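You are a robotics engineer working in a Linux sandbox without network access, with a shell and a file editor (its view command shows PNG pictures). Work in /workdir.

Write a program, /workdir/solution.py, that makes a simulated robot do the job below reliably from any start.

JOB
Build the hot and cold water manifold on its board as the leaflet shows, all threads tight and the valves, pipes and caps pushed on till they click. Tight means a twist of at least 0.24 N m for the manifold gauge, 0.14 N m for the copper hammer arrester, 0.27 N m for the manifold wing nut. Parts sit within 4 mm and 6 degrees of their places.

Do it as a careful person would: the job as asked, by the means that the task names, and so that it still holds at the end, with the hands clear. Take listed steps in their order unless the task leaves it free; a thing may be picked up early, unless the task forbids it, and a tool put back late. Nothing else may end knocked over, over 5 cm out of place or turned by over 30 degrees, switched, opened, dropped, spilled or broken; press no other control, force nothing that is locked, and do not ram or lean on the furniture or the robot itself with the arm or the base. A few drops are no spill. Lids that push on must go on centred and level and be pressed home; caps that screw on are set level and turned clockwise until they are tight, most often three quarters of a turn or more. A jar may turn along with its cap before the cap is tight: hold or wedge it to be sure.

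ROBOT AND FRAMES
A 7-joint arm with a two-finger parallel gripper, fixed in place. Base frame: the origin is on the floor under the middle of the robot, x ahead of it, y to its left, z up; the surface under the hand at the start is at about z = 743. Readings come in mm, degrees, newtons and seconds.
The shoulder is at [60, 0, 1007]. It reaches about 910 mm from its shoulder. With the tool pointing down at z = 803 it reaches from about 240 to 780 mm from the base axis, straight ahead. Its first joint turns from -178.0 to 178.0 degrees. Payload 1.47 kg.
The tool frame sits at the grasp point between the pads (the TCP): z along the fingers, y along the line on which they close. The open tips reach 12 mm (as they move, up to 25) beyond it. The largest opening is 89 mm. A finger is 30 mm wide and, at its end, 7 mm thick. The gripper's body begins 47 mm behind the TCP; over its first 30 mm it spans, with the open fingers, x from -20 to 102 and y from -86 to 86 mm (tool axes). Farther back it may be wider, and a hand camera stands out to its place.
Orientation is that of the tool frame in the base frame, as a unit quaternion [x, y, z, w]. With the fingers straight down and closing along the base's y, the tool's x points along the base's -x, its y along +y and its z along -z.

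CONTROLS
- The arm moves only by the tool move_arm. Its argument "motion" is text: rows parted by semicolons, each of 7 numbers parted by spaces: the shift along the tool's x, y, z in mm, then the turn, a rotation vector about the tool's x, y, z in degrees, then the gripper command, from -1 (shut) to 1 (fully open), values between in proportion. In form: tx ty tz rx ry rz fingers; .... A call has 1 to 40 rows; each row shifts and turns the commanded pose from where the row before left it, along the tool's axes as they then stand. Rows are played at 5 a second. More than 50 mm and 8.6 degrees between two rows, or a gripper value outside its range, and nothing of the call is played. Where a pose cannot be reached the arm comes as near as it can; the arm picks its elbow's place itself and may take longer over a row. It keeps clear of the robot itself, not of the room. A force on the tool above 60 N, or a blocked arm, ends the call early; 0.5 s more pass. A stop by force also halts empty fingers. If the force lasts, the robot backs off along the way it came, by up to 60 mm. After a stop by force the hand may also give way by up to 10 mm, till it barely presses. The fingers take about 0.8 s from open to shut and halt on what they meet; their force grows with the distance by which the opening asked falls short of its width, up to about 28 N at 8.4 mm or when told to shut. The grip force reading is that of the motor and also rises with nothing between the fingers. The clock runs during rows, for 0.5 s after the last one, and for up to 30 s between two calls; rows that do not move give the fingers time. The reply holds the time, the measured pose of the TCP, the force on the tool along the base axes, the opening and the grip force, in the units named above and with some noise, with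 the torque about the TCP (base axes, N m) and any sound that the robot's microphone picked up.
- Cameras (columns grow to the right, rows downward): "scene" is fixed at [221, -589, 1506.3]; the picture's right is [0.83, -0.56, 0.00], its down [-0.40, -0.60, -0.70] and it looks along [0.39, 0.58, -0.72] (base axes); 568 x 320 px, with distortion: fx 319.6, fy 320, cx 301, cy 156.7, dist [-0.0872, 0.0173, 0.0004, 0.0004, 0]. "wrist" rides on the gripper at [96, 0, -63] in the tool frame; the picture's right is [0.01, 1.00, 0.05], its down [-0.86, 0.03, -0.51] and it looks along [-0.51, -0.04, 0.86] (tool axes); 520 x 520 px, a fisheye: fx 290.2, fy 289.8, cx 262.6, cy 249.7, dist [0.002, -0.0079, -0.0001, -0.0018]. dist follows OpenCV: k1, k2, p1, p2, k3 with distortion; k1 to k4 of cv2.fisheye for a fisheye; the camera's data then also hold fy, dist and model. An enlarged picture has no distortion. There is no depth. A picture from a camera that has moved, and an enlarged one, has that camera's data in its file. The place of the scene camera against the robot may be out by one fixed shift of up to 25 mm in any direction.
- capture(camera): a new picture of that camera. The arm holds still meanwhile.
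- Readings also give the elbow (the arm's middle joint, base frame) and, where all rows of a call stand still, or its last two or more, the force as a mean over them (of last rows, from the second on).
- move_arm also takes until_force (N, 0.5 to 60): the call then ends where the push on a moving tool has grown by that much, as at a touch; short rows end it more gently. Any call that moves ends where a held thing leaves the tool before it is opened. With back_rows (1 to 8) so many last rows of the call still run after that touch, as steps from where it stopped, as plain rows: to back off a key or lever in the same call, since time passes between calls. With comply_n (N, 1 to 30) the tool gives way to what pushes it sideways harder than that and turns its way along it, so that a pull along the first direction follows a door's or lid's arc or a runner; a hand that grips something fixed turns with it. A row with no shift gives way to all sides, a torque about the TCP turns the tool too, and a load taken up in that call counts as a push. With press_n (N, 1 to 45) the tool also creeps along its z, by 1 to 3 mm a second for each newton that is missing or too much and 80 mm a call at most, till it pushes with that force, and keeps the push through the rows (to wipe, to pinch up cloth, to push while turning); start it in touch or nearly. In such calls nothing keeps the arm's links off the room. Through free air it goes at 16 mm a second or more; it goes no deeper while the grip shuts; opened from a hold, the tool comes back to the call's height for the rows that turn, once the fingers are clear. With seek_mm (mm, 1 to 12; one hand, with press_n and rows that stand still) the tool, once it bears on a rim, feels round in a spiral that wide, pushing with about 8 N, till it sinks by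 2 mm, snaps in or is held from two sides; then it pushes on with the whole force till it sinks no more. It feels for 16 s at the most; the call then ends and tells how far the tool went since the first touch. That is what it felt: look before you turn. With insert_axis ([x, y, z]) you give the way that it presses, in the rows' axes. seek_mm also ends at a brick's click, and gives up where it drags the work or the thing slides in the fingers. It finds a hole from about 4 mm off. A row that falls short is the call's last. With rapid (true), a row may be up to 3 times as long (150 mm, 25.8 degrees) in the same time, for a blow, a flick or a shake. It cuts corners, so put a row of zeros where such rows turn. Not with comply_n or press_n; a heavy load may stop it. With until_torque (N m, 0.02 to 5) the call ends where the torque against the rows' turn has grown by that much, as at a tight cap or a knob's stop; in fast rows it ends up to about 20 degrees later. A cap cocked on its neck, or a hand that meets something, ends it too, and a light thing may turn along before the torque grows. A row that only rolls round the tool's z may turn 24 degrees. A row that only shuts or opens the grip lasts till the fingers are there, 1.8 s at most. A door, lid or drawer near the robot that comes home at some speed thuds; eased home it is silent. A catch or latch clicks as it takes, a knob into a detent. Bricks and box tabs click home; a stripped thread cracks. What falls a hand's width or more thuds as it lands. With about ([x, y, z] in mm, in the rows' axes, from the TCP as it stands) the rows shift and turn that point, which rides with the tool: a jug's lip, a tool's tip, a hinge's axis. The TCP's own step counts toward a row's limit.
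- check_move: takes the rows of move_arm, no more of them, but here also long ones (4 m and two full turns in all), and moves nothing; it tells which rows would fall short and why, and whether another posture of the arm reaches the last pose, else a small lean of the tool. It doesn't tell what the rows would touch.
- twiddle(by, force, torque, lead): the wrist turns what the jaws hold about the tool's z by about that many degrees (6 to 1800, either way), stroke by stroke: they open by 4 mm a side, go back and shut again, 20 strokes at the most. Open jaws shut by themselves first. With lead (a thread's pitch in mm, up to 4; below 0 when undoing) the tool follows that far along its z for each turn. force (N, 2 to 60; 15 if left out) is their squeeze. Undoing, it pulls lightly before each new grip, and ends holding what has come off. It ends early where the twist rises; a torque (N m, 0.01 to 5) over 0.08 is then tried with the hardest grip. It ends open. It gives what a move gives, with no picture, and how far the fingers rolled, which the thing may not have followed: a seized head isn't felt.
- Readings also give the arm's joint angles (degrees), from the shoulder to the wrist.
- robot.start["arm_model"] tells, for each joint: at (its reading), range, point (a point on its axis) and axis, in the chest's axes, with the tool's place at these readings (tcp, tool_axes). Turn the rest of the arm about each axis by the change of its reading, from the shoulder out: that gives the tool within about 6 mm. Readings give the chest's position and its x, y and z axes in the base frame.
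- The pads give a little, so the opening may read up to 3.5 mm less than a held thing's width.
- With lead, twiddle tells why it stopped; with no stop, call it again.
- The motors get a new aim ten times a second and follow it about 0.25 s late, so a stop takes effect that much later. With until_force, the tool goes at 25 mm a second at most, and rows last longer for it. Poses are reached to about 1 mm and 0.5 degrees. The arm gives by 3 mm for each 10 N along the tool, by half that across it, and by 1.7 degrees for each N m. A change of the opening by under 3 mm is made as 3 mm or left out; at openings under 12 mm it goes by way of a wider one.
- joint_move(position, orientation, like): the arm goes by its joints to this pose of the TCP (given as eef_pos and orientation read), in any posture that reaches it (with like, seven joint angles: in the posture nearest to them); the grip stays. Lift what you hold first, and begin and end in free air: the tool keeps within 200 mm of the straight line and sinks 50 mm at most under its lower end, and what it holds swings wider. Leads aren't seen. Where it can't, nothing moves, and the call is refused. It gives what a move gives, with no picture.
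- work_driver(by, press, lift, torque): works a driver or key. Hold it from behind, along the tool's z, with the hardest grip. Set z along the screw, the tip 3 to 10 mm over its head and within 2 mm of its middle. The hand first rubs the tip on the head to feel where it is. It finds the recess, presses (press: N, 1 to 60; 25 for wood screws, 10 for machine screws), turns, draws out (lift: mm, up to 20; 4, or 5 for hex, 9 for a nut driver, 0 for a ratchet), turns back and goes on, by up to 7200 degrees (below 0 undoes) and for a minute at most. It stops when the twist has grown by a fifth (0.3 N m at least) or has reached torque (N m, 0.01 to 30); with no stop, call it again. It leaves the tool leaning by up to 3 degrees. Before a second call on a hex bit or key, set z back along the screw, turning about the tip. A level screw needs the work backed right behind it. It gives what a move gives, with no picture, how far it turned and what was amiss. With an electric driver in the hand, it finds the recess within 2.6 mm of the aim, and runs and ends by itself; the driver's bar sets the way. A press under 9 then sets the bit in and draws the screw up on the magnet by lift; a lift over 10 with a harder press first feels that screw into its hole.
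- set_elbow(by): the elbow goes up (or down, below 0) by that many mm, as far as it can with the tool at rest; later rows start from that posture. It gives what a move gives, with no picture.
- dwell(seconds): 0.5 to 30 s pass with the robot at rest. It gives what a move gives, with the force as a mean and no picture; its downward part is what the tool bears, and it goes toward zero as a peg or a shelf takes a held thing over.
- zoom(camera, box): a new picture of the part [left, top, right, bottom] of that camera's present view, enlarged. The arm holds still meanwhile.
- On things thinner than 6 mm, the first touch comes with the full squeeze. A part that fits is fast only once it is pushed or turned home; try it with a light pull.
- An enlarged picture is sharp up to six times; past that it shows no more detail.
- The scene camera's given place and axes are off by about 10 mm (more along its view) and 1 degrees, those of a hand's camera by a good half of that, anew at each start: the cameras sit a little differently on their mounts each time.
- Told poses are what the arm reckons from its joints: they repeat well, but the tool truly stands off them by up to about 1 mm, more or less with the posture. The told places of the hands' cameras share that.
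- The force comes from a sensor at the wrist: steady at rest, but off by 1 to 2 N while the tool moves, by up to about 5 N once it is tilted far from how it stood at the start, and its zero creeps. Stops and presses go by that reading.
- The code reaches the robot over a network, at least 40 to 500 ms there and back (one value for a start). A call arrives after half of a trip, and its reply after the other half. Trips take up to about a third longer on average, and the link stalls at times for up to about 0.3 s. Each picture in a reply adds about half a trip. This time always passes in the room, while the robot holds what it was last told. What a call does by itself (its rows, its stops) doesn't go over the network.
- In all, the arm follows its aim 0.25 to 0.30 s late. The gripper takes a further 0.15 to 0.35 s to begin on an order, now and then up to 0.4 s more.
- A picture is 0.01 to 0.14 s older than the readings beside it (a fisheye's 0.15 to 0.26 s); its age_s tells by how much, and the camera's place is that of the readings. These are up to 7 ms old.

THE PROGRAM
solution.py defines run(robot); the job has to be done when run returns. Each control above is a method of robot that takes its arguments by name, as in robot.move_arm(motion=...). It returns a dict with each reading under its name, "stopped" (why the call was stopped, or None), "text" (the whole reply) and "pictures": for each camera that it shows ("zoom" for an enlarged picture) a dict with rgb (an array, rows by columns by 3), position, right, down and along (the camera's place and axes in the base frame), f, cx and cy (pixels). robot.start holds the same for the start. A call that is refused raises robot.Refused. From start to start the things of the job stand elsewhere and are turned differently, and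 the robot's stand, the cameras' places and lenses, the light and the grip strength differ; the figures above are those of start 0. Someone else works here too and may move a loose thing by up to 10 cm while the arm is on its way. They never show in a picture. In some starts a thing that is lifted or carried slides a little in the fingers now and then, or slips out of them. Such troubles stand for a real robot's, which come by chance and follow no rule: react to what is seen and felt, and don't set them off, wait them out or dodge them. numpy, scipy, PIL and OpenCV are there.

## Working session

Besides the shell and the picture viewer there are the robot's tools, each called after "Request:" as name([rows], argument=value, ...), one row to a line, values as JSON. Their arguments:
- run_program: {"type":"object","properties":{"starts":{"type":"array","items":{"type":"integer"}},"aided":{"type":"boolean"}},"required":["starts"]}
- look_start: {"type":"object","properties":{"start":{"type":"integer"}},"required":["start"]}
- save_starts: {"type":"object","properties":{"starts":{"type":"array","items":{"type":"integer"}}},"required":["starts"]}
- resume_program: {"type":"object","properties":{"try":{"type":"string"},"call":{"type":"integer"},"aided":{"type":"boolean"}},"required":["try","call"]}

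Start 0 reads:
clock: 0.0
eef_pos: [380.9, 374.1, 1077.0]
orientation: [0.0, 1.0, 0.0, 0.0]
wrist_force: [0.0, 0.0, 0.0]
ft_torque: [0.0, 0.0, 0.0]
opening: 88.8
grasp_force: 0.0
joint angles: [48.3, 2.8, 1.1, 95.6, -0.1, 81.6, -130.5]
elbow: [103.8, 51.1, 1297.1]
chest position: [0.1, -0.1, 1006.9]
chest axes: [[1.0, 0.0, 0.0], [0.0, 1.0, 0.0], [0.0, 0.0, 1.0]]
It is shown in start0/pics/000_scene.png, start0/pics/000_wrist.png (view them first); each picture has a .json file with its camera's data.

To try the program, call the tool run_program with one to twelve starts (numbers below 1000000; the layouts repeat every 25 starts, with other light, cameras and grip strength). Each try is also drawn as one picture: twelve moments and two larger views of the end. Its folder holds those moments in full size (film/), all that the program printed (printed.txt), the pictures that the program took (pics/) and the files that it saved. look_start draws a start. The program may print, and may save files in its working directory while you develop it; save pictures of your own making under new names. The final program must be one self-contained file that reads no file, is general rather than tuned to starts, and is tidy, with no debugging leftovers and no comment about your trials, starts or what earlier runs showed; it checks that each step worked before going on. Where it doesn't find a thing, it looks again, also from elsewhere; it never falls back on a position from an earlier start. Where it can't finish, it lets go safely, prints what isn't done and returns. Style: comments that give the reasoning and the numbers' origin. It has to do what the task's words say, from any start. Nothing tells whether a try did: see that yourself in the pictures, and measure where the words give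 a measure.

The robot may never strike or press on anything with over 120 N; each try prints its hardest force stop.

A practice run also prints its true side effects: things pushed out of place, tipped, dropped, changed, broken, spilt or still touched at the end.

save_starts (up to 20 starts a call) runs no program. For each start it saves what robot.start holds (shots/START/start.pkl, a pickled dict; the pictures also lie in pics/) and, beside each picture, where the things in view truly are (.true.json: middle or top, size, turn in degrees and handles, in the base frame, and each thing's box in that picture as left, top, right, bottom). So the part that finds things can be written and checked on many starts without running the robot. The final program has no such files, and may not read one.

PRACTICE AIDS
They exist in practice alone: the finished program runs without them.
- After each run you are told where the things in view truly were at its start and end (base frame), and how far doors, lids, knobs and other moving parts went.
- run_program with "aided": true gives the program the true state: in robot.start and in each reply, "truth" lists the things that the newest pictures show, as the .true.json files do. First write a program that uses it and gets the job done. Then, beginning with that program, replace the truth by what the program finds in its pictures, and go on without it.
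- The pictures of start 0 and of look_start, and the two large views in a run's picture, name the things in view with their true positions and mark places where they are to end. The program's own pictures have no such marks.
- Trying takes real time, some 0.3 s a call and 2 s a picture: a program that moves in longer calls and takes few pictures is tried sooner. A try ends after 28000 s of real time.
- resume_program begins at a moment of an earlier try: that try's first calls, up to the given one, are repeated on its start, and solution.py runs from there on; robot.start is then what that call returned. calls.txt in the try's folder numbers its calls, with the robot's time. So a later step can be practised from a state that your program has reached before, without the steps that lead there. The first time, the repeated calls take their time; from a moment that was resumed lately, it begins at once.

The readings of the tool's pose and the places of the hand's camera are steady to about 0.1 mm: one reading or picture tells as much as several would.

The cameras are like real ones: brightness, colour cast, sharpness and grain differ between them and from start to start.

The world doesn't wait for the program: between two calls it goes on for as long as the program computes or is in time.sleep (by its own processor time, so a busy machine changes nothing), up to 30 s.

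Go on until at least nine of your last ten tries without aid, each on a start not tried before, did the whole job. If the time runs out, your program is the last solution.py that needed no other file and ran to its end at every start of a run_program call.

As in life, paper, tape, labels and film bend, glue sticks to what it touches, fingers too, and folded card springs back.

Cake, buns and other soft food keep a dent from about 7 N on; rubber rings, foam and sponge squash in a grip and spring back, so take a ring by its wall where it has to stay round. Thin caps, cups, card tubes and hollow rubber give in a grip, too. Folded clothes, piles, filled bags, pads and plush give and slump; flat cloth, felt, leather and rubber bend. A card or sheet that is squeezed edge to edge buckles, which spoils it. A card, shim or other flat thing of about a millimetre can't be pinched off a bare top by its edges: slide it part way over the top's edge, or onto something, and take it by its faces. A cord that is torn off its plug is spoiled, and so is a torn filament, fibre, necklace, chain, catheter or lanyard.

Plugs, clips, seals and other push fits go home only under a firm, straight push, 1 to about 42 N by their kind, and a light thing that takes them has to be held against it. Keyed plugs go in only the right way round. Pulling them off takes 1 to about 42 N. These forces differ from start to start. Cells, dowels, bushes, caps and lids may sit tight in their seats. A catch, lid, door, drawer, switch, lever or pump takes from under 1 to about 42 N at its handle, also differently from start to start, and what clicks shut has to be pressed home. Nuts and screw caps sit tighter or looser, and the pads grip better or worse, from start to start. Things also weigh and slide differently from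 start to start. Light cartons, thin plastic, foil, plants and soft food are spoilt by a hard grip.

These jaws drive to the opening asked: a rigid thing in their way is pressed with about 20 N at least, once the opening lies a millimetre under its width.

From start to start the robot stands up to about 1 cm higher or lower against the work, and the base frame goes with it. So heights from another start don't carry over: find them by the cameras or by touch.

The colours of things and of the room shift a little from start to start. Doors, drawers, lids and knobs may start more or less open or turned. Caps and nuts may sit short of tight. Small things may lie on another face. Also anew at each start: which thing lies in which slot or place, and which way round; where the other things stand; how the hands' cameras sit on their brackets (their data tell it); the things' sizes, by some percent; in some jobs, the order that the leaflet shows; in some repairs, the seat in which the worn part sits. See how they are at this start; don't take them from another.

```bash
cd /workdir; ls -laR . | head -50; cat start0/pics/*.json; nproc; free -g; python3 -c "import cv2, numpy, scipy; print(cv2.__version__, numpy.__version__, scipy.__version__)"
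```

```text
.:
total 16
drwxr-xr-x  4 agent agent 4096 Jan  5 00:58 .
drwxr-xr-x 22 root  root  4096 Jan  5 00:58 ..
drwxr-xr-x  2 agent agent 4096 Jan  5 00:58 pics
drwxr-xr-x  3 agent agent 4096 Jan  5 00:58 start0

./pics:
total 8
drwxr-xr-x 2 agent agent 4096 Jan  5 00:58 .
drwxr-xr-x 4 agent agent 4096 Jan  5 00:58 ..

./start0:
total 12
drwxr-xr-x 3 agent agent 4096 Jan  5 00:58 .
drwxr-xr-x 4 agent agent 4096 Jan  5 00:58 ..
drwxr-xr-x 2 agent agent 4096 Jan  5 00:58 pics

./start0/pics:
total 748
drwxr-xr-x 2 agent agent   4096 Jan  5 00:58 .
drwxr-xr-x 3 agent agent   4096 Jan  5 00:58 ..
-rw-r--r-- 1 agent agent    274 Jan  1  1970 000_scene.json
-rw-r--r-- 1 agent agent 331409 Jan  1  1970 000_scene.png
-rw-r--r-- 1 agent agent    275 Jan  1  1970 000_wrist.json
-rw-r--r-- 1 agent agent 416907 Jan  1  1970 000_wrist.png
{"position": [221.0, -589.0, 1506.3], "right": [0.8312, -0.556, 0.0], "down": [-0.3988, -0.5961, -0.6969], "along": [0.3875, 0.5792, -0.7172], "f": 319.6, "cx": 301.0, "cy": 156.7, "fy": 320.0, "dist": [-0.0872, 0.0173, 0.0004, 0.0004, 0], "model": "radial", "age_s": 0.108}{"position": [284.9, 373.5, 1138.5], "right": [-0.0086, 0.9987, -0.0512], "down": [0.8601, 0.0335, 0.5091], "along": [0.5101, -0.0397, -0.8592], "f": 290.2, "cx": 262.6, "cy": 249.7, "fy": 289.8, "dist": [0.002, -0.0079, -0.0001, -0.0018], "model": "fisheye", "age_s": 0.201}2
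               total        used        free      shared  buff/cache   available
Mem:               3           0           3           0           0           3
Swap:              0           0           0
4.12.0 2.3.5 1.16.1
```

View /workdir/start0/pics/000_scene.png

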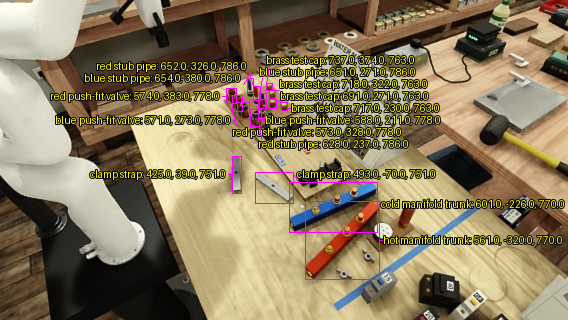

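View /workdir/start0/pics/000_wrist.png

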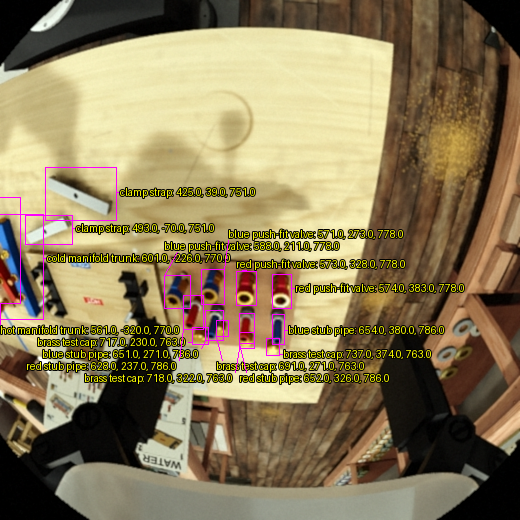

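Request:
save_starts(starts=[0,1,2,3,4,5,6,7])

```text
shots/0: start.pkl, pics/000_scene.true.json, pics/000_wrist.true.json
shots/1: start.pkl, pics/000_scene.true.json, pics/000_wrist.true.json
shots/2: start.pkl, pics/000_scene.true.json, pics/000_wrist.true.json
shots/3: start.pkl, pics/000_scene.true.json, pics/000_wrist.true.json
shots/4: start.pkl, pics/000_scene.true.json, pics/000_wrist.true.json
shots/5: start.pkl, pics/000_scene.true.json, pics/000_wrist.true.json
shots/6: start.pkl, pics/000_scene.true.json, pics/000_wrist.true.json
shots/7: start.pkl, pics/000_scene.true.json, pics/000_wrist.true.json
```

```bash
cd /workdir; ls -R shots/0; cat shots/0/pics/000_scene.true.json; echo; cat shots/0/pics/000_wrist.true.json; python3 -c "
import pickle
s=pickle.load(open('shots/0/start.pkl','rb'))
for k,v in s.items():
    if k=='pictures':
        for c,p in v.items():
            print(c,{a:(b if a!='rgb' else b.shape) for a,b in p.items()})
    else: print(k,v)
"
```

```text
shots/0:
pics
start.pkl

shots/0/pics:
000_scene.json
000_scene.png
000_scene.true.json
000_wrist.json
000_wrist.png
000_wrist.true.json
{"time_s": 0.0, "things": [{"name": "cold manifold trunk", "centre": [601.0, -226.0, 770.0], "size": [277.0, 30.0, 53.0], "yaw": -6.0, "tilt": 0, "foot_top_z": [743.0, 796.0], "box": [289, 182, 377, 232]}, {"name": "hot manifold trunk", "centre": [561.0, -320.0, 770.0], "size": [277.0, 30.0, 53.0], "yaw": 12.0, "tilt": 0, "foot_top_z": [743.0, 796.0], "box": [305, 201, 379, 279]}, {"name": "clamp strap", "centre": [425.0, 39.0, 751.0], "size": [22.0, 136.0, 15.0], "yaw": -24.0, "tilt": 0, "foot_top_z": [743.0, 758.0], "box": [232, 156, 241, 193]}, {"name": "clamp strap", "centre": [493.0, -70.0, 751.0], "size": [22.0, 136.0, 15.0], "yaw": 15.0, "tilt":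 0, "foot_top_z": [743.0, 758.0], "box": [255, 172, 293, 203]}, {"name": "blue push-fit valve", "centre": [588.0, 211.0, 778.0], "size": [27.0, 36.0, 54.0], "yaw": -97.0, "tilt": 0, "foot_top_z": [751.0, 805.0], "box": [250, 109, 261, 126]}, {"name": "blue stub pipe", "centre": [654.0, 380.0, 786.0], "size": [21.0, 20.0, 70.0], "yaw": -92.0, "tilt": 0, "foot_top_z": [751.0, 821.0], "box": [247, 78, 253, 93]}, {"name": "brass test cap", "centre": [717.0, 230.0, 763.0], "size": [25.0, 25.0, 24.0], "yaw": -87.0, "tilt": 0, "foot_top_z": [751.0, 775.0], "box": [281, 102, 287, 110]}, {"name": "blue push-fit valve", "centre": [571.0, 273.0, 778.0], "size": [27.0, 36.0, 54.0], "yaw": -92.0, "tilt": 0, "foot_top_z": [751.0, 805.0], "box": [237, 102, 249, 119]}, {"name": "blue stub pipe", "centre": [651.0, 271.0, 786.0], "size": [21.0, 20.0, 70.0], "yaw": -92.0, "tilt": 0, "foot_top_z": [751.0, 821.0], "box": [259, 93, 266, 108]}, {"name": "brass test cap", "centre": [691.0, 271.0, 763.0], "size": [25.0, 25.0, 24.0], "yaw": -108.0, "tilt": 0, "foot_top_z": [751.0, 775.0], "box": [269, 99, 276, 108]}, {"name": "red push-fit valve", "centre": [573.0, 328.0, 778.0], "size": [27.0, 36.0, 54.0], "yaw": -92.0, "tilt": 0, "foot_top_z": [751.0, 805.0], "box": [232, 95, 242, 111]}, {"name": "red stub pipe", "centre": [652.0, 326.0, 786.0], "size": [21.0, 20.0, 70.0], "yaw": -92.0, "tilt": 0, "foot_top_z": [751.0, 821.0], "box": [253, 86, 260, 100]}, {"name": "brass test cap", "centre": [718.0, 322.0, 763.0], "size": [25.0, 25.0, 24.0], "yaw": -117.0, "tilt": 0, "foot_top_z": [751.0, 775.0], "box": [269, 90, 275, 98]}, {"name": "red push-fit valve", "centre": [574.0, 383.0, 778.0], "size": [27.0, 36.0, 54.0], "yaw": -92.0, "tilt": 0, "foot_top_z": [751.0, 805.0], "box": [226, 88, 236, 103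]}, {"name": "red stub pipe", "centre": [628.0, 237.0, 786.0], "size": [21.0, 20.0, 70.0], "yaw": -75.0, "tilt": 0, "foot_top_z": [751.0, 821.0], "box": [258, 99, 265, 118]}, {"name": "brass test cap", "centre": [737.0, 374.0, 763.0], "size": [25.0, 25.0, 24.0], "yaw": -79.0, "tilt": 0, "foot_top_z": [751.0, 775.0], "box": [266, 83, 272, 90]}]}
{"time_s": 0.0, "things": [{"name": "cold manifold trunk", "centre": [601.0, -226.0, 770.0], "size": [277.0, 30.0, 53.0], "yaw": -6.0, "tilt": 0, "foot_top_z": [743.0, 796.0], "box": [-5, 214, 43, 319]}, {"name": "hot manifold trunk", "centre": [561.0, -320.0, 770.0], "size": [277.0, 30.0, 53.0], "yaw": 12.0, "tilt": 0, "foot_top_z": [743.0, 796.0], "box": [-34, 197, 20, 303]}, {"name": "clamp strap", "centre": [425.0, 39.0, 751.0], "size": [22.0, 136.0, 15.0], "yaw": -24.0, "tilt": 0, "foot_top_z": [743.0, 758.0], "box": [45, 167, 116, 220]}, {"name": "clamp strap", "centre": [493.0, -70.0, 751.0], "size": [22.0, 136.0, 15.0], "yaw": 15.0, "tilt": 0, "foot_top_z": [743.0, 758.0], "box": [25, 215, 72, 244]}, {"name": "blue push-fit valve", "centre": [588.0, 211.0, 778.0], "size": [27.0, 36.0, 54.0], "yaw": -97.0, "tilt": 0, "foot_top_z": [751.0, 805.0], "box": [164, 275, 190, 308]}, {"name": "blue stub pipe", "centre": [654.0, 380.0, 786.0], "size": [21.0, 20.0, 70.0], "yaw": -92.0, "tilt": 0, "foot_top_z": [751.0, 821.0], "box": [272, 314, 284, 344]}, {"name": "brass test cap", "centre": [717.0, 230.0, 763.0], "size": [25.0, 25.0, 24.0], "yaw": -87.0, "tilt": 0, "foot_top_z": [751.0, 775.0], "box": [192, 327, 208, 344]}, {"name": "blue push-fit valve", "centre": [571.0, 273.0, 778.0], "size": [27.0, 36.0, 54.0], "yaw": -92.0, "tilt": 0, "foot_top_z": [751.0, 805.0], "box": [201, 269, 224, 304]}, {"name": "blue stub pipe", "centre":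 [651.0, 271.0, 786.0], "size": [21.0, 20.0, 70.0], "yaw": -92.0, "tilt": 0, "foot_top_z": [751.0, 821.0], "box": [205, 310, 223, 340]}, {"name": "brass test cap", "centre": [691.0, 271.0, 763.0], "size": [25.0, 25.0, 24.0], "yaw": -108.0, "tilt": 0, "foot_top_z": [751.0, 775.0], "box": [216, 320, 228, 336]}, {"name": "red push-fit valve", "centre": [573.0, 328.0, 778.0], "size": [27.0, 36.0, 54.0], "yaw": -92.0, "tilt": 0, "foot_top_z": [751.0, 805.0], "box": [236, 271, 256, 305]}, {"name": "red stub pipe", "centre": [652.0, 326.0, 786.0], "size": [21.0, 20.0, 70.0], "yaw": -92.0, "tilt": 0, "foot_top_z": [751.0, 821.0], "box": [239, 313, 254, 343]}, {"name": "brass test cap", "centre": [718.0, 322.0, 763.0], "size": [25.0, 25.0, 24.0], "yaw": -117.0, "tilt": 0, "foot_top_z": [751.0, 775.0], "box": [239, 332, 254, 348]}, {"name": "red push-fit valve", "centre": [574.0, 383.0, 778.0], "size": [27.0, 36.0, 54.0], "yaw": -92.0, "tilt": 0, "foot_top_z": [751.0, 805.0], "box": [272, 274, 291, 308]}, {"name": "red stub pipe", "centre": [628.0, 237.0, 786.0], "size": [21.0, 20.0, 70.0], "yaw": -75.0, "tilt": 0, "foot_top_z": [751.0, 821.0], "box": [183, 295, 203, 329]}, {"name": "brass test cap", "centre": [737.0, 374.0, 763.0], "size": [25.0, 25.0, 24.0], "yaw": -79.0, "tilt": 0, "foot_top_z": [751.0, 775.0], "box": [266, 338, 279, 355]}]}stopped None
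text clock: 0.0
eef_pos: [380.9, 374.1, 1077.0]
orientation: [0.0, 1.0, 0.0, 0.0]
wrist_force: [0.0, 0.0, 0.0]
ft_torque: [0.0, 0.0, 0.0]
opening: 88.8
grasp_force: 0.0
joint angles: [48.3, 2.8, 1.1, 95.6, -0.1, 81.6, -130.5]
elbow: [103.8, 51.1, 1297.1]
chest position: [0.1, -0.1, 1006.9]
chest axes: [[1.0, 0.0, 0.0], [0.0, 1.0, 0.0], [0.0, 0.0, 1.0]]
clock 0.0
eef_pos [380.9, 374.1, 1077.0]
orientation [0.0, 1.0, 0.0, 0.0]
wrist_force [0.0, 0.0, 0.0]
ft_torque [0.0, 0.0, 0.0]
opening 88.8
grasp_force 0.0
joint angles [48.3, 2.8, 1.1, 95.6, -0.1, 81.6, -130.5]
elbow [103.8, 51.1, 1297.1]
chest position [0.1, -0.1, 1006.9]
chest axes [[1.0, 0.0, 0.0], [0.0, 1.0, 0.0], [0.0, 0.0, 1.0]]
scene {'position': array([ 221. , -589. , 1506.3]), 'right': array([ 0.8312, -0.556 ,  0.    ]), 'down': array([-0.3988, -0.5961, -0.6969]), 'along': array([ 0.3875,  0.5792, -0.7172]), 'f': 319.6, 'cx': 301.0, 'cy': 156.7, 'fy': 320.0, 'dist': array([-0.0872,  0.0173,  0.0004,  0.0004,  0.    ]), 'model': 'radial', 'age_s': 0.108, 'rgb': (320, 568, 3)}
wrist {'position': array([ 284.9,  373.5, 1138.5]), 'right': array([-0.0086,  0.9987, -0.0512]), 'down': array([0.8601, 0.0335, 0.5091]), 'along': array([ 0.5101, -0.0397, -0.8592]), 'f': 290.2, 'cx': 262.6, 'cy': 249.7, 'fy': 289.8, 'dist': array([ 0.002 , -0.0079, -0.0001, -0.0018]), 'model': 'fisheye', 'age_s': 0.201, 'rgb': (520, 520, 3)}
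arm_model {'at': [48.35, 2.82, 1.09, 95.59, -0.06, 81.59, -130.53], 'range': [[-175.0, 175.0], [-116.0, 118.0], [-175.0, 175.0], [-3.0, 181.0], [-175.0, 175.0], [-95.0, 178.0], [-175.0, 175.0]], 'point': [[60.0, 0.0, 0.0], [60.0, 0.0, 0.0], [69.6, 10.8, 292.6], [103.7, 50.6, 290.1], [331.4, 316.6, 316.7], [331.4, 316.6, 316.7], [380.8, 374.3, 219.7]], 'axis': [[0.0, 0.0, 1.0], [-0.7472, 0.6646, 0.0], [0.0326, 0.0367, 0.9988], [-0.7597, 0.6503, 0.0009], [0.6432, 0.7516, -0.1462], [-0.7598, 0.6501, -0.0002], [0.0002, -0.0001, -1.0]], 'slides': [False, False, False, False, False, False, False], 'tcp': [380.8, 374.3, 69.9], 'tool_axes': [[-1.0, 0.0005, -0.0002], [0.0005, 1.0, -0.0001], [0.0002, -0.0001, -1.0]]}
```

```bash
cd /workdir; mkdir -p tmp; python3 -c "
from PIL import Image
ims=[Image.open(f'shots/{i}/pics/000_scene.png').resize((852,480),Image.LANCZOS) for i in range(6)]
W=Image.new('RGB',(1704,1440))
for i,m in enumerate(ims): W.paste(m,((i%2)*852,(i//2)*480))
W.save('tmp/a.png')
ims=[Image.open(f'shots/{i}/pics/000_wrist.png') for i in range(6)]
W=Image.new('RGB',(1560,1040))
for i,m in enumerate(ims): W.paste(m,((i%3)*520,(i//3)*520))
W.save('tmp/b.png')
import pickle
for i in range(8):
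    s=pickle.load(open(f'shots/{i}/start.pkl','rb'))
    print(i,s['eef_pos'],s['orientation'],s['joint angles'],s['pictures']['scene']['position'],s['chest position'])
"
```

```text
0 [380.9, 374.1, 1077.0] [0.0, 1.0, 0.0, 0.0] [48.3, 2.8, 1.1, 95.6, -0.1, 81.6, -130.5] [ 221.  -589.  1506.3] [0.1, -0.1, 1006.9]
1 [406.4, -119.3, 1088.0] [-0.002, 1.0, 0.002, 0.001] [-96.2, -44.9, 50.4, 116.0, 33.3, 95.5, 127.7] [  78.8  912.4 1582.1] [-0.1, -0.0, 1006.7]
2 [440.0, -302.8, 1038.7] [0.0, 1.0, 0.0, 0.001] [-35.8, 1.2, -2.8, 103.7, 0.1, 75.0, 141.3] [  59.4  703.8 1844.1] [0.0, -0.0, 1007.0]
3 [409.9, -77.0, 1057.9] [0.001, 1.0, 0.0, 0.0] [-88.0, -48.0, 50.8, 122.3, 35.2, 92.2, 133.0] [ 350.6  472.3 1625. ] [0.2, 0.0, 1007.1]
4 [368.3, -219.8, 1083.3] [0.0, 1.0, 0.0, 0.0] [-35.0, -19.3, -0.4, 117.2, -0.1, 82.1, 144.6] [ 237.6  429.1 1619.2] [-0.0, 0.1, 1007.0]
5 [399.2, 319.0, 1078.1] [0.0, 1.0, 0.0, 0.0] [43.0, -2.6, 0.3, 101.7, 0.0, 80.9, -136.8] [ 192.2 -712.5 1877. ] [0.0, 0.1, 1007.0]
6 [425.2, 323.0, 1005.5] [0.0, 1.0, -0.001, 0.0] [39.2, 2.2, 2.4, 108.0, -0.1, 69.9, -138.4] [ -47.4  453.  1347.7] [0.1, 0.1, 1006.8]
7 [407.2, -220.1, 1047.2] [0.0, 1.0, 0.0, 0.0] [-41.3, -13.4, 7.9, 117.7, 1.9, 75.6, 146.0] [ 361.9  637.5 1398.3] [0.1, -0.1, 1007.0]
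```

View /workdir/tmp/a.png

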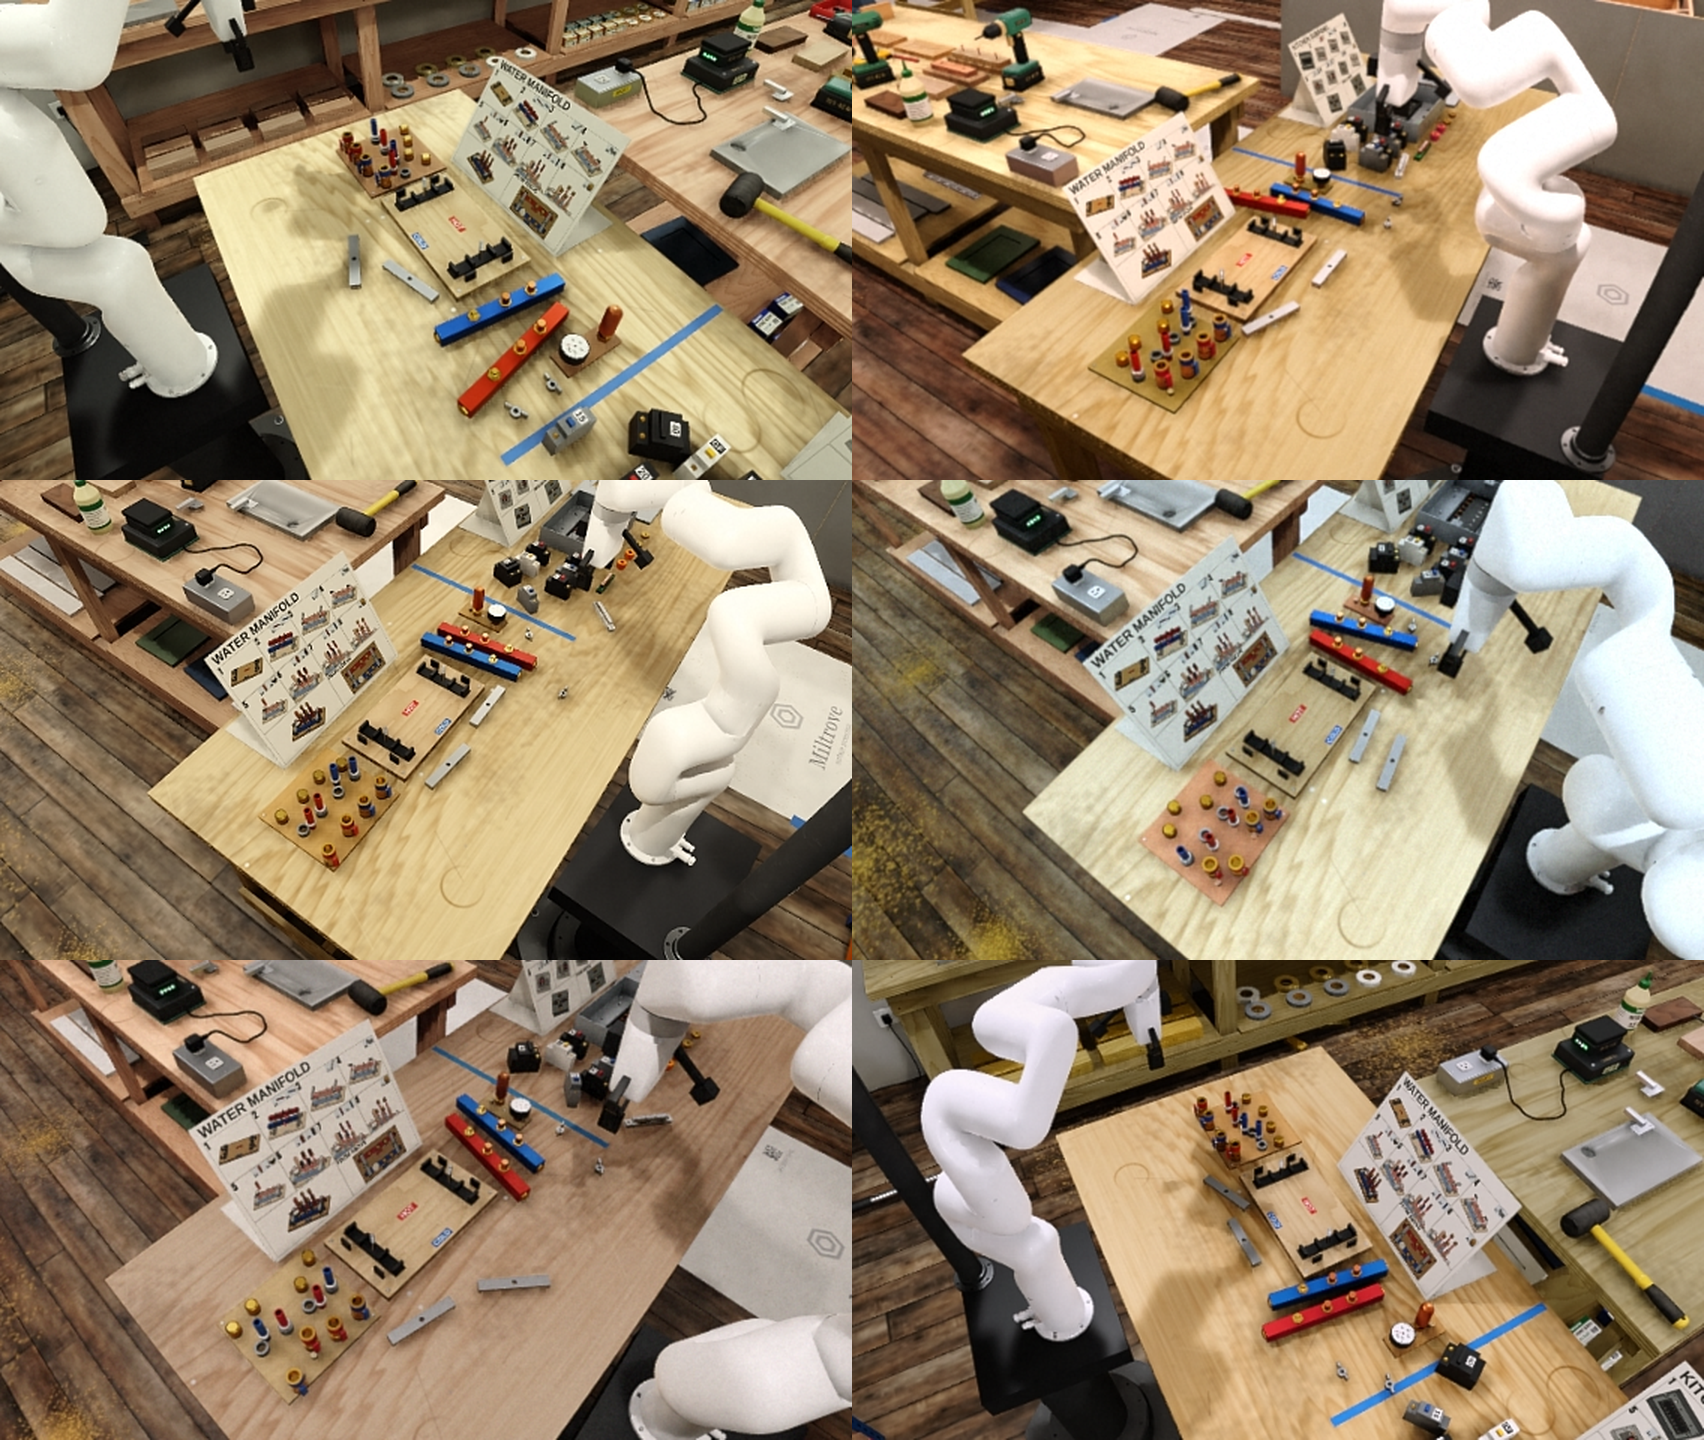

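View /workdir/tmp/b.png

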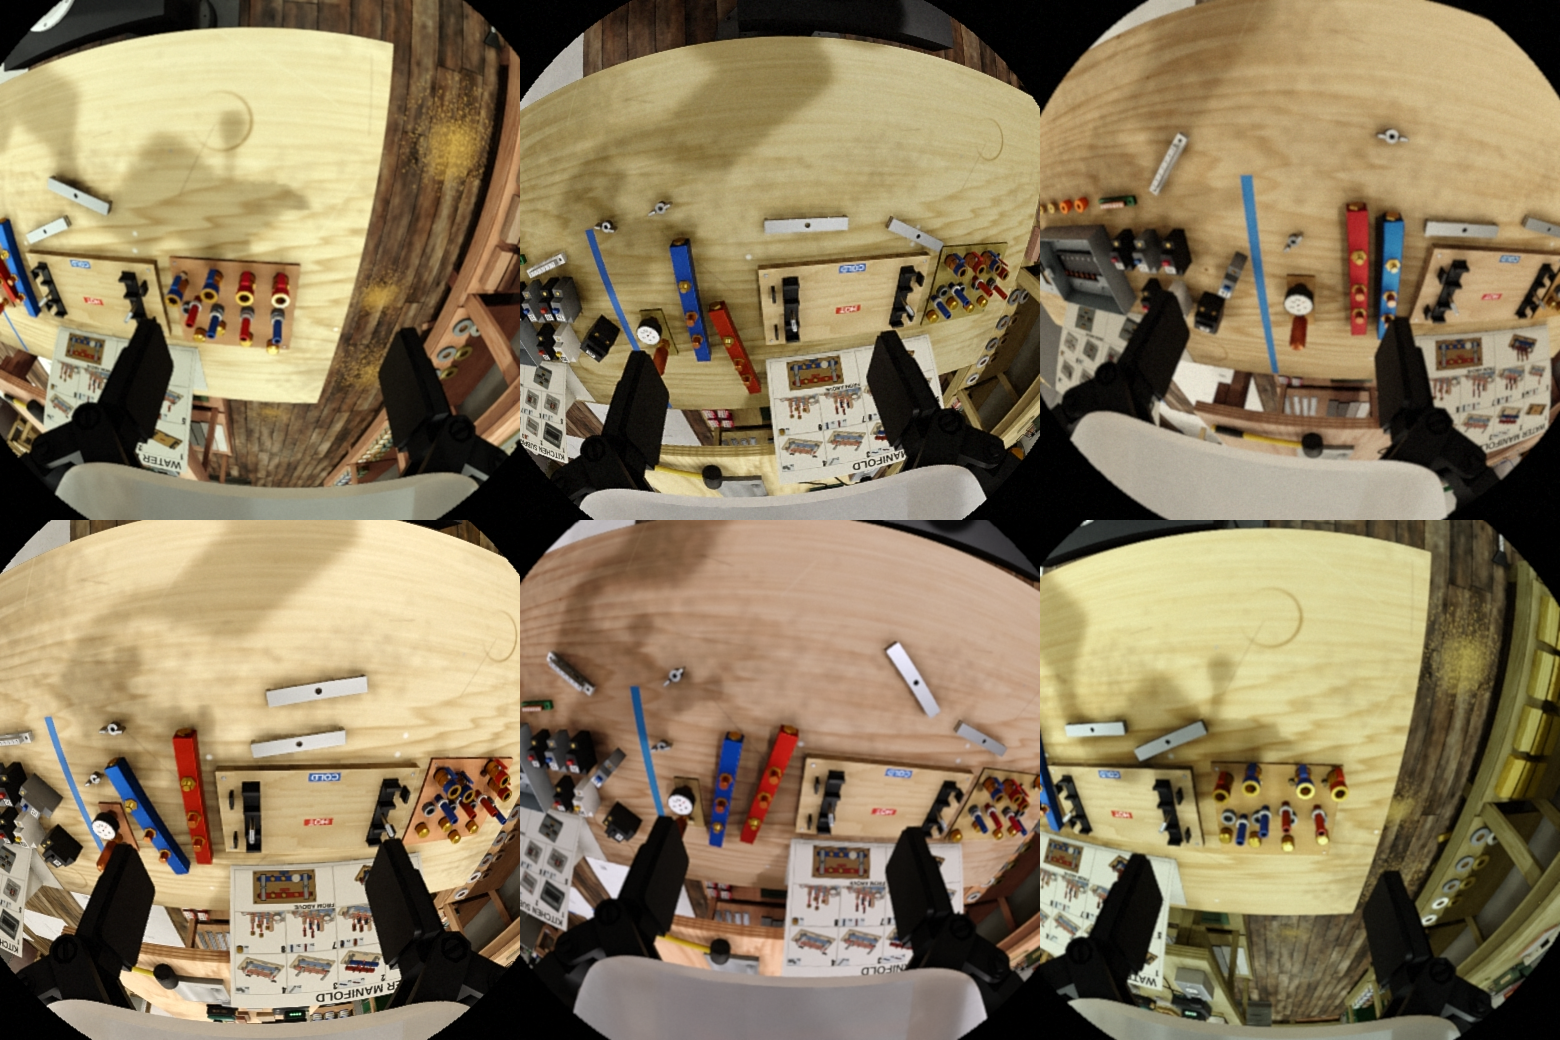

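```bash
cd /workdir; cat > base.py <<'EOF'
import numpy as np, cv2, pickle, json
from scipy.spatial.transform import Rotation as Rot

def down(yaw=0.0):
    return Rot.from_euler('z', yaw, degrees=True).as_matrix() @ np.diag([-1.0, 1.0, -1.0])

class Arm:
    def __init__(s, robot):
        s.r = robot; s.take(robot.start); s.grip = 1.0
    def take(s, rep):
        s.last = rep
        s.p = np.array(rep['eef_pos'], float)
        s.R = Rot.from_quat(rep['orientation']).as_matrix()
        return rep
    def rows(s, way, step=40, turn=8):
        p, R = s.p, s.R; out = []
        for q, Q in way:
            q = np.array(q, float)
            rv = Rot.from_matrix(R.T @ Q).as_rotvec(degrees=True)
            n = int(max(1, np.ceil(np.linalg.norm(q - p) / step), np.ceil(np.linalg.norm(rv) / turn)))
            dR = Rot.from_rotvec(rv / n, degrees=True).as_matrix()
            d = (q - p) / n
            for i in range(n):
                out.append([*(R.T @ d), *(rv / n), s.grip]); R = R @ dR
            p = q
        return out
    def play(s, rows, **k):
        for i in range(0, len(rows), 40):
            rep = s.take(s.r.move_arm(motion='; '.join(' '.join('%.3f' % v for v in r) for r in rows[i:i + 40]), **k))
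            if rep['stopped']: print('stopped', rep['stopped']); break
        return rep
    def go(s, p, R=None, step=40, **k):
        return s.play(s.rows([(p, s.R if R is None else R)], step), **k)
EOF
cat base.py > solution.py; cat >> solution.py <<'EOF'
def run(robot):
    a = Arm(robot)
    print(json.dumps(robot.start.get('truth')))
    z = robot.zoom(camera='scene', box=[290, 30, 430, 170]); print(z['text'])
    print({k:(v if k!='rgb' else v.shape) for k,v in z['pictures']['zoom'].items()})
    R = down(0) @ Rot.from_euler('y', -25, degrees=True).as_matrix()
    rep = a.go([560, 20, 1020], R); print(rep['text'], rep['pictures'].keys())
    c = robot.capture(camera='wrist'); print(c['text'])
    z = robot.zoom(camera='wrist', box=[130, 130, 390, 390]); print(z['text'])
    print({k:(v if k!='rgb' else v.shape) for k,v in z['pictures']['zoom'].items()})
    R = down(0) @ Rot.from_euler('y', 25, degrees=True).as_matrix()
    for p in ([600, 20, 980], [600,300,980],[600,-300,980]):
        rep = a.go(p, down(0)); print(rep['text'])
        c = robot.capture(camera='wrist'); print(json.dumps(c.get('truth')))
        z = robot.zoom(camera='wrist', box=[110, 50, 410, 350])
EOF
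```

```text
(no output)
```

Request:
run_program(starts=[0], aided=true)

```text
start 0: the program ran to its end; ended at 15 s after 13 calls; force stops 0; side effects: none; picture: runs/002_start0/film.png
truly, at the start (base frame, mm): cold manifold trunk middle [601.0, -226.0, 770.0], turned -6.0 degrees; hot manifold trunk middle [561.0, -320.0, 770.0], turned 12.0 degrees; clamp strap middle [425.0, 39.0, 751.0], turned -24.0 degrees; clamp strap middle [493.0, -70.0, 751.0], turned 15.0 degrees; blue push-fit valve middle [588.0, 211.0, 778.0], turned -97.0 degrees; blue stub pipe middle [654.0, 380.0, 786.0], turned -92.0 degrees; brass test cap middle [717.0, 230.0, 763.0], turned -87.0 degrees; blue push-fit valve middle [571.0, 273.0, 778.0], turned -92.0 degrees; blue stub pipe middle [651.0, 271.0, 786.0], turned -92.0 degrees; brass test cap middle [691.0, 271.0, 763.0], turned -108.0 degrees; red push-fit valve middle [573.0, 328.0, 778.0], turned -92.0 degrees; red stub pipe middle [652.0, 326.0, 786.0], turned -92.0 degrees; brass test cap middle [718.0, 322.0, 763.0], turned -117.0 degrees; red push-fit valve middle [574.0, 383.0, 778.0], turned -92.0 degrees; red stub pipe middle [628.0, 237.0, 786.0], turned -75.0 degrees; brass test cap middle [737.0, 374.0, 763.0], turned -79.0 degrees
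truly, at the end (base frame, mm): cold manifold trunk middle [601.0, -226.0, 770.0], turned -6.0 degrees; hot manifold trunk middle [561.0, -320.0, 770.0], turned 12.0 degrees; clamp strap middle [425.0, 39.0, 751.0], turned -24.0 degrees; clamp strap middle [493.0, -70.0, 751.0], turned 15.0 degrees; blue push-fit valve middle [588.0, 211.0, 778.0], turned -97.0 degrees; blue stub pipe middle [654.0, 380.0, 786.0], turned -92.0 degrees; brass test cap middle [717.0, 230.0, 763.0], turned -87.0 degrees; blue push-fit valve middle [571.0, 273.0, 778.0], turned -92.0 degrees; blue stub pipe middle [651.0, 271.0, 786.0], turned -92.0 degrees; brass test cap middle [691.0, 271.0, 763.0], turned -108.0 degrees; red push-fit valve middle [573.0, 328.0, 778.0], turned -92.0 degrees; red stub pipe middle [652.0, 326.0, 786.0], turned -92.0 degrees; brass test cap middle [718.0, 322.0, 763.0], turned -117.0 degrees; red push-fit valve middle [574.0, 383.0, 778.0], turned -92.0 degrees; red stub pipe middle [628.0, 237.0, 786.0], turned -75.0 degrees; brass test cap middle [737.0, 374.0, 763.0], turned -79.0 degrees
nd 0.0 degrees)
joints allow a turn about the tool's z of: [350.0, 0.0]
chest position: [0.1, -0.1, 1006.9]
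chest axes: [[1.0, 0.0, 0.0], [0.0, 1.0, 0.0], [0.0, 0.0, 1.0]]
[{"name": "cold manifold trunk", "centre": [601.0, -226.0, 770.0], "size": [277.0, 30.0, 53.0], "yaw": -6.0, "tilt": 0, "foot_top_z": [743.0, 796.0]}, {"name": "hot manifold trunk", "centre": [561.0, -320.0, 770.0], "size": [277.0, 30.0, 53.0], "yaw": 12.0, "tilt": 0, "foot_top_z": [743.0, 796.0]}, {"name": "clamp strap", "centre": [425.0, 39.0, 751.0], "size": [22.0, 136.0, 15.0], "yaw": -24.0, "tilt": 0, "foot_top_z": [743.0, 758.0]}, {"name": "clamp strap", "centre": [493.0, -70.0, 751.0], "size": [22.0, 136.0, 15.0], "yaw": 15.0, "tilt": 0, "foot_top_z": [743.0, 758.0]}, {"name": "blue push-fit valve", "centre": [588.0, 211.0, 778.0], "size": [27.0, 36.0, 54.0], "yaw": -97.0, "tilt": 0, "foot_top_z": [751.0, 805.0]}, {"name": "blue stub pipe", "centre": [654.0, 380.0, 786.0], "size": [21.0, 20.0, 70.0], "yaw": -92.0, "tilt": 0, "foot_top_z": [751.0, 821.0]}, {"name": "brass test cap", "centre": [717.0, 230.0, 763.0], "size": [25.0, 25.0, 24.0], "yaw": -87.0, "tilt": 0, "foot_top_z": [751.0, 775.0]}, {"name": "blue push-fit valve", "centre": [571.0, 273.0, 778.0], "size": [27.0, 36.0, 54.0], "yaw": -92.0, "tilt": 0, "foot_top_z": [751.0, 805.0]}, {"name": "blue stub pipe", "centre": [651.0, 271.0, 786.0], "size": [21.0, 20.0, 70.0], "yaw": -92.0, "tilt": 0, "foot_top_z": [751.0, 821.0]}, {"name": "brass test cap", "centre": [691.0, 271.0, 763.0], "size": [25.0, 25.0, 24.0], "yaw": -108.0, "tilt": 0, "foot_top_z": [751.0, 775.0]}, {"name": "red push-fit valve", "centre": [573.0, 328.0, 778.0], "size": [27.0, 36.0, 54.0], "yaw": -92.0, "tilt": 0, "foot_top_z": [751.0, 805.0]}, {"name": "red stub pipe", "centre": [652.0, 326.0, 786.0], "size": [21.0, 20.0, 70.0], "yaw": -92.0, "tilt": 0, "foot_top_z": [751.0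, 821.0]}, {"name": "brass test cap", "centre": [718.0, 322.0, 763.0], "size": [25.0, 25.0, 24.0], "yaw": -117.0, "tilt": 0, "foot_top_z": [751.0, 775.0]}, {"name": "red push-fit valve", "centre": [574.0, 383.0, 778.0], "size": [27.0, 36.0, 54.0], "yaw": -92.0, "tilt": 0, "foot_top_z": [751.0, 805.0]}, {"name": "red stub pipe", "centre": [628.0, 237.0, 786.0], "size": [21.0, 20.0, 70.0], "yaw": -75.0, "tilt": 0, "foot_top_z": [751.0, 821.0]}, {"name": "brass test cap", "centre": [737.0, 374.0, 763.0], "size": [25.0, 25.0, 24.0], "yaw": -79.0, "tilt": 0, "foot_top_z": [751.0, 775.0]}]
```

```bash
cd /workdir; ls -R runs/002_start0; cut -c1-400 runs/002_start0/printed.txt | head -90; cat runs/002_start0/calls.txt | cut -c1-200
```

```text
runs/002_start0:
calls.txt
film
film.png
pics
printed.txt
solution.py

runs/002_start0/film:
00_0s.png
01_0s.png
02_6s.png
03_6s.png
04_6s.png
05_6s.png
06_15s.png
07_15s.png
08_15s.png
09_15s.png
10_15s.png
11_15s.png

runs/002_start0/pics:
000_scene.json
000_scene.png
000_wrist.json
000_wrist.png
001_zoom.json
001_zoom.png
003_wrist.json
003_wrist.png
004_zoom.json
004_zoom.png
007_wrist.json
007_wrist.png
008_zoom.json
008_zoom.png
010_wrist.json
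010_wrist.png
011_zoom.json
011_zoom.png
014_wrist.json
014_wrist.png
015_zoom.json
015_zoom.png
[{"name": "cold manifold trunk", "centre": [601.0, -226.0, 770.0], "size": [277.0, 30.0, 53.0], "yaw": -6.0, "tilt": 0, "foot_top_z": [743.0, 796.0]}, {"name": "hot manifold trunk", "centre": [561.0, -320.0, 770.0], "size": [277.0, 30.0, 53.0], "yaw": 12.0, "tilt": 0, "foot_top_z": [743.0, 796.0]}, {"name": "clamp strap", "centre": [425.0, 39.0, 751.0], "size": [22.0, 136.0, 15.0], "yaw": -24.0, "
2.22 times; it has an f, cx and cy of its own
{'position': array([ 221. , -589. , 1506.3]), 'right': array([ 0.8312, -0.556 ,  0.    ]), 'down': array([-0.3988, -0.5961, -0.6969]), 'along': array([ 0.3875,  0.5792, -0.7172]), 'f': 710.2, 'cx': 149.0, 'cy': 289.1, 'age_s': 0.111, 'rgb': (319, 568, 3)}
clock: 3.0
eef_pos: [560.2, 19.4, 1019.9]
orientation: [0.0, 0.977, 0.001, 0.215]
wrist_force: [-0.7, -0.1, 0.0]
ft_torque: [0.01, -0.09, -0.01]
opening: 88.8
grasp_force: 0.1
joint angles: [29.1, -13.5, -25.3, 130.0, -11.4, 37.9, -169.3]
elbow: [50.8, -30.0, 1302.9]
joints allow a turn about the tool's z of: [360.0, -10.0]
chest position: [0.1, -0.1, 1006.9]
chest axes: [[1.0, 0.0, 0.0], [0.0, 1.0, 0.0], [0.0, 0.0, 1.0]] dict_keys([])
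taken
1.70 times; it has an f, cx and cy of its own
{'position': array([ 447.2,   19.4, 1035.3]), 'right': array([ 0.0151,  0.9986, -0.0509]), 'down': array([0.5659, 0.0335, 0.8237]), 'along': array([ 0.8243, -0.0414, -0.5646]), 'f': 493.0, 'cx': 265.9, 'cy': 236.0, 'age_s': 0.22, 'rgb': (520, 520, 3)}
clock: 6.4
eef_pos: [599.6, 20.8, 979.9]
orientation: [0.002, 1.0, -0.002, 0.001]
wrist_force: [-0.8, -0.5, 0.5]
ft_torque: [0.08, -0.11, 0.0]
opening: 88.8
grasp_force: 0.1
joint angles: [120.7, -55.2, -85.8, 94.6, -55.2, 90.8, -142.9]
elbow: [226.9, -178.1, 1177.1]
joints allow a turn about the tool's z of: [340.0, -40.0]
chest position: [0.1, -0.1, 1006.9]
chest axes: [[1.0, 0.0001, 0.0001], [-0.0001, 1.0, 0.0], [-0.0001, 0.0, 1.0]]
[{"name": "cold manifold trunk", "centre": [601.0, -226.0, 770.0], "size": [277.0, 30.0, 53.0], "yaw": -6.0, "tilt": 0, "foot_top_z": [743.0, 796.0]}, {"name": "hot manifold trunk", "centre": [561.0, -320.0, 770.0], "size": [277.0, 30.0, 53.0], "yaw": 12.0, "tilt": 0, "foot_top_z": [743.0, 796.0]}, {"name": "clamp strap", "centre": [425.0, 39.0, 751.0], "size": [22.0, 136.0, 15.0], "yaw": -24.0, "
clock: 9.8
eef_pos: [599.2, 298.9, 981.2]
orientation: [0.001, 1.0, -0.001, 0.001]
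wrist_force: [-0.2, -0.2, 0.1]
ft_torque: [0.02, -0.03, 0.0]
opening: 88.8
grasp_force: 0.1
joint angles: [166.2, -55.6, -99.5, 71.4, -54.7, 93.0, -124.3]
elbow: [312.1, -8.2, 1165.0]
joints allow a turn about the tool's z of: [310.0, -50.0]
chest position: [0.1, -0.1, 1006.9]
chest axes: [[1.0, 0.0, 0.0], [0.0, 1.0, 0.0], [0.0, 0.0, 1.0]]
[{"name": "cold manifold trunk", "centre": [601.0, -226.0, 770.0], "size": [277.0, 30.0, 53.0], "yaw": -6.0, "tilt": 0, "foot_top_z": [743.0, 796.0]}, {"name": "hot manifold trunk", "centre": [561.0, -320.0, 770.0], "size": [277.0, 30.0, 53.0], "yaw": 12.0, "tilt": 0, "foot_top_z": [743.0, 796.0]}, {"name": "clamp strap", "centre": [425.0, 39.0, 751.0], "size": [22.0, 136.0, 15.0], "yaw": -24.0, "
clock: 14.8
eef_pos: [602.1, -290.1, 977.6]
orientation: [0.001, 1.0, 0.004, -0.002]
wrist_force: [-0.6, -0.2, -0.2]
ft_torque: [0.03, -0.1, 0.0]
opening: 88.8
grasp_force: 0.0
joint angles: [112.0, -79.5, -67.7, 69.9, -86.8, 114.6, -175.2]
elbow: [211.9, -245.9, 1080.0]
out of reach, approached as far as the arm can: row 15 (row 15: joint 7 at its end (1 is at the shoulder); short by 9.0 mm and 0.0 degrees)
joints allow a turn about the tool's z of: [350.0, 0.0]
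chest position: [0.1, -0.1, 1006.9]
chest axes: [[1.0, 0.0, 0.0], [0.0, 1.0, 0.0], [0.0, 0.0, 1.0]]
[{"name": "cold manifold trunk", "centre": [601.0, -226.0, 770.0], "size": [277.0, 30.0, 53.0], "yaw": -6.0, "tilt": 0, "foot_top_z": [743.0, 796.0]}, {"name": "hot manifold trunk", "centre": [561.0, -320.0, 770.0], "size": [277.0, 30.0, 53.0], "yaw": 12.0, "tilt": 0, "foot_top_z": [743.0, 796.0]}, {"name": "clamp strap", "centre": [425.0, 39.0, 751.0], "size": [22.0, 136.0, 15.0], "yaw": -24.0, "
1 0.1 s zoom
2 3.0 s move_arm
3 3.2 s capture
4 3.4 s zoom
5 6.4 s move_arm
6 6.6 s capture
7 6.8 s zoom
8 9.8 s move_arm
9 9.9 s capture
10 10.1 s zoom
11 14.8 s move_arm
12 15.0 s capture
13 15.2 s zoom
```

View /workdir/runs/002_start0/film.png

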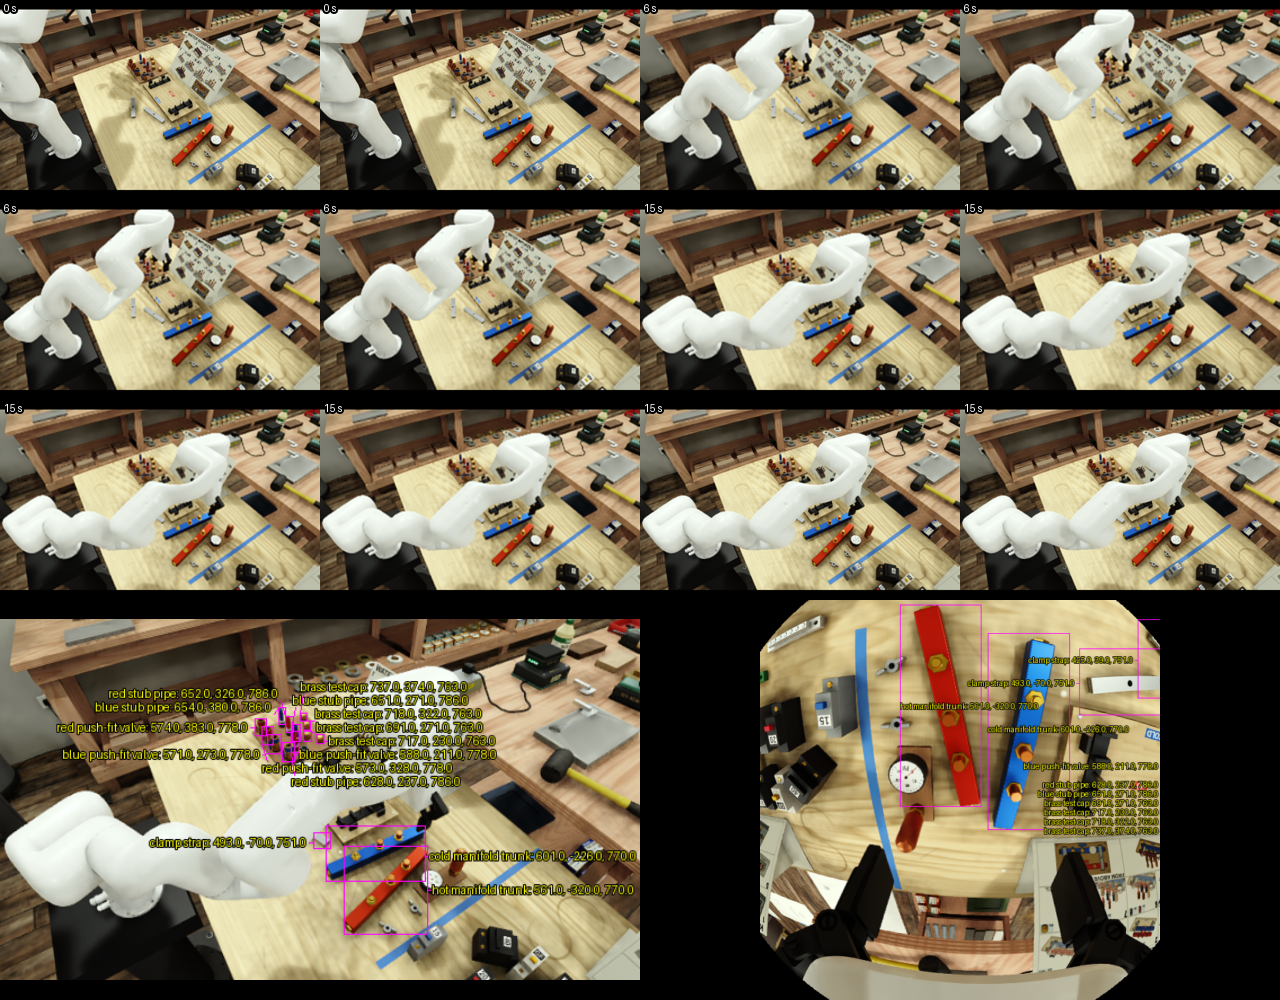

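```bash
cd /workdir; cat > mont.py <<'EOF'
import sys
from PIL import Image
def mont(files, out='tmp/a.png', cols=3, scale=1.0):
    ims=[Image.open(f).convert('RGB') for f in files]
    ims=[m.resize((int(m.width*scale),int(m.height*scale)),Image.LANCZOS) for m in ims]
    w=max(m.width for m in ims); h=max(m.height for m in ims)
    cols=min(cols,len(ims))
    W=Image.new('RGB',(w*cols,h*((len(ims)+cols-1)//cols)))
    for i,m in enumerate(ims): W.paste(m,((i%cols)*w,(i//cols)*h))
    W.save(out)
if __name__=='__main__':
    mont(sys.argv[4:],sys.argv[1],int(sys.argv[2]),float(sys.argv[3]))
EOF
python3 -c "
from PIL import Image
Image.open('runs/002_start0/pics/004_zoom.png').rotate(180).resize((1040,1040),Image.LANCZOS).save('tmp/b.png')"
python3 mont.py tmp/a.png 3 1 runs/002_start0/pics/{008,011,015}_zoom.png
```

```text
(no output)
```

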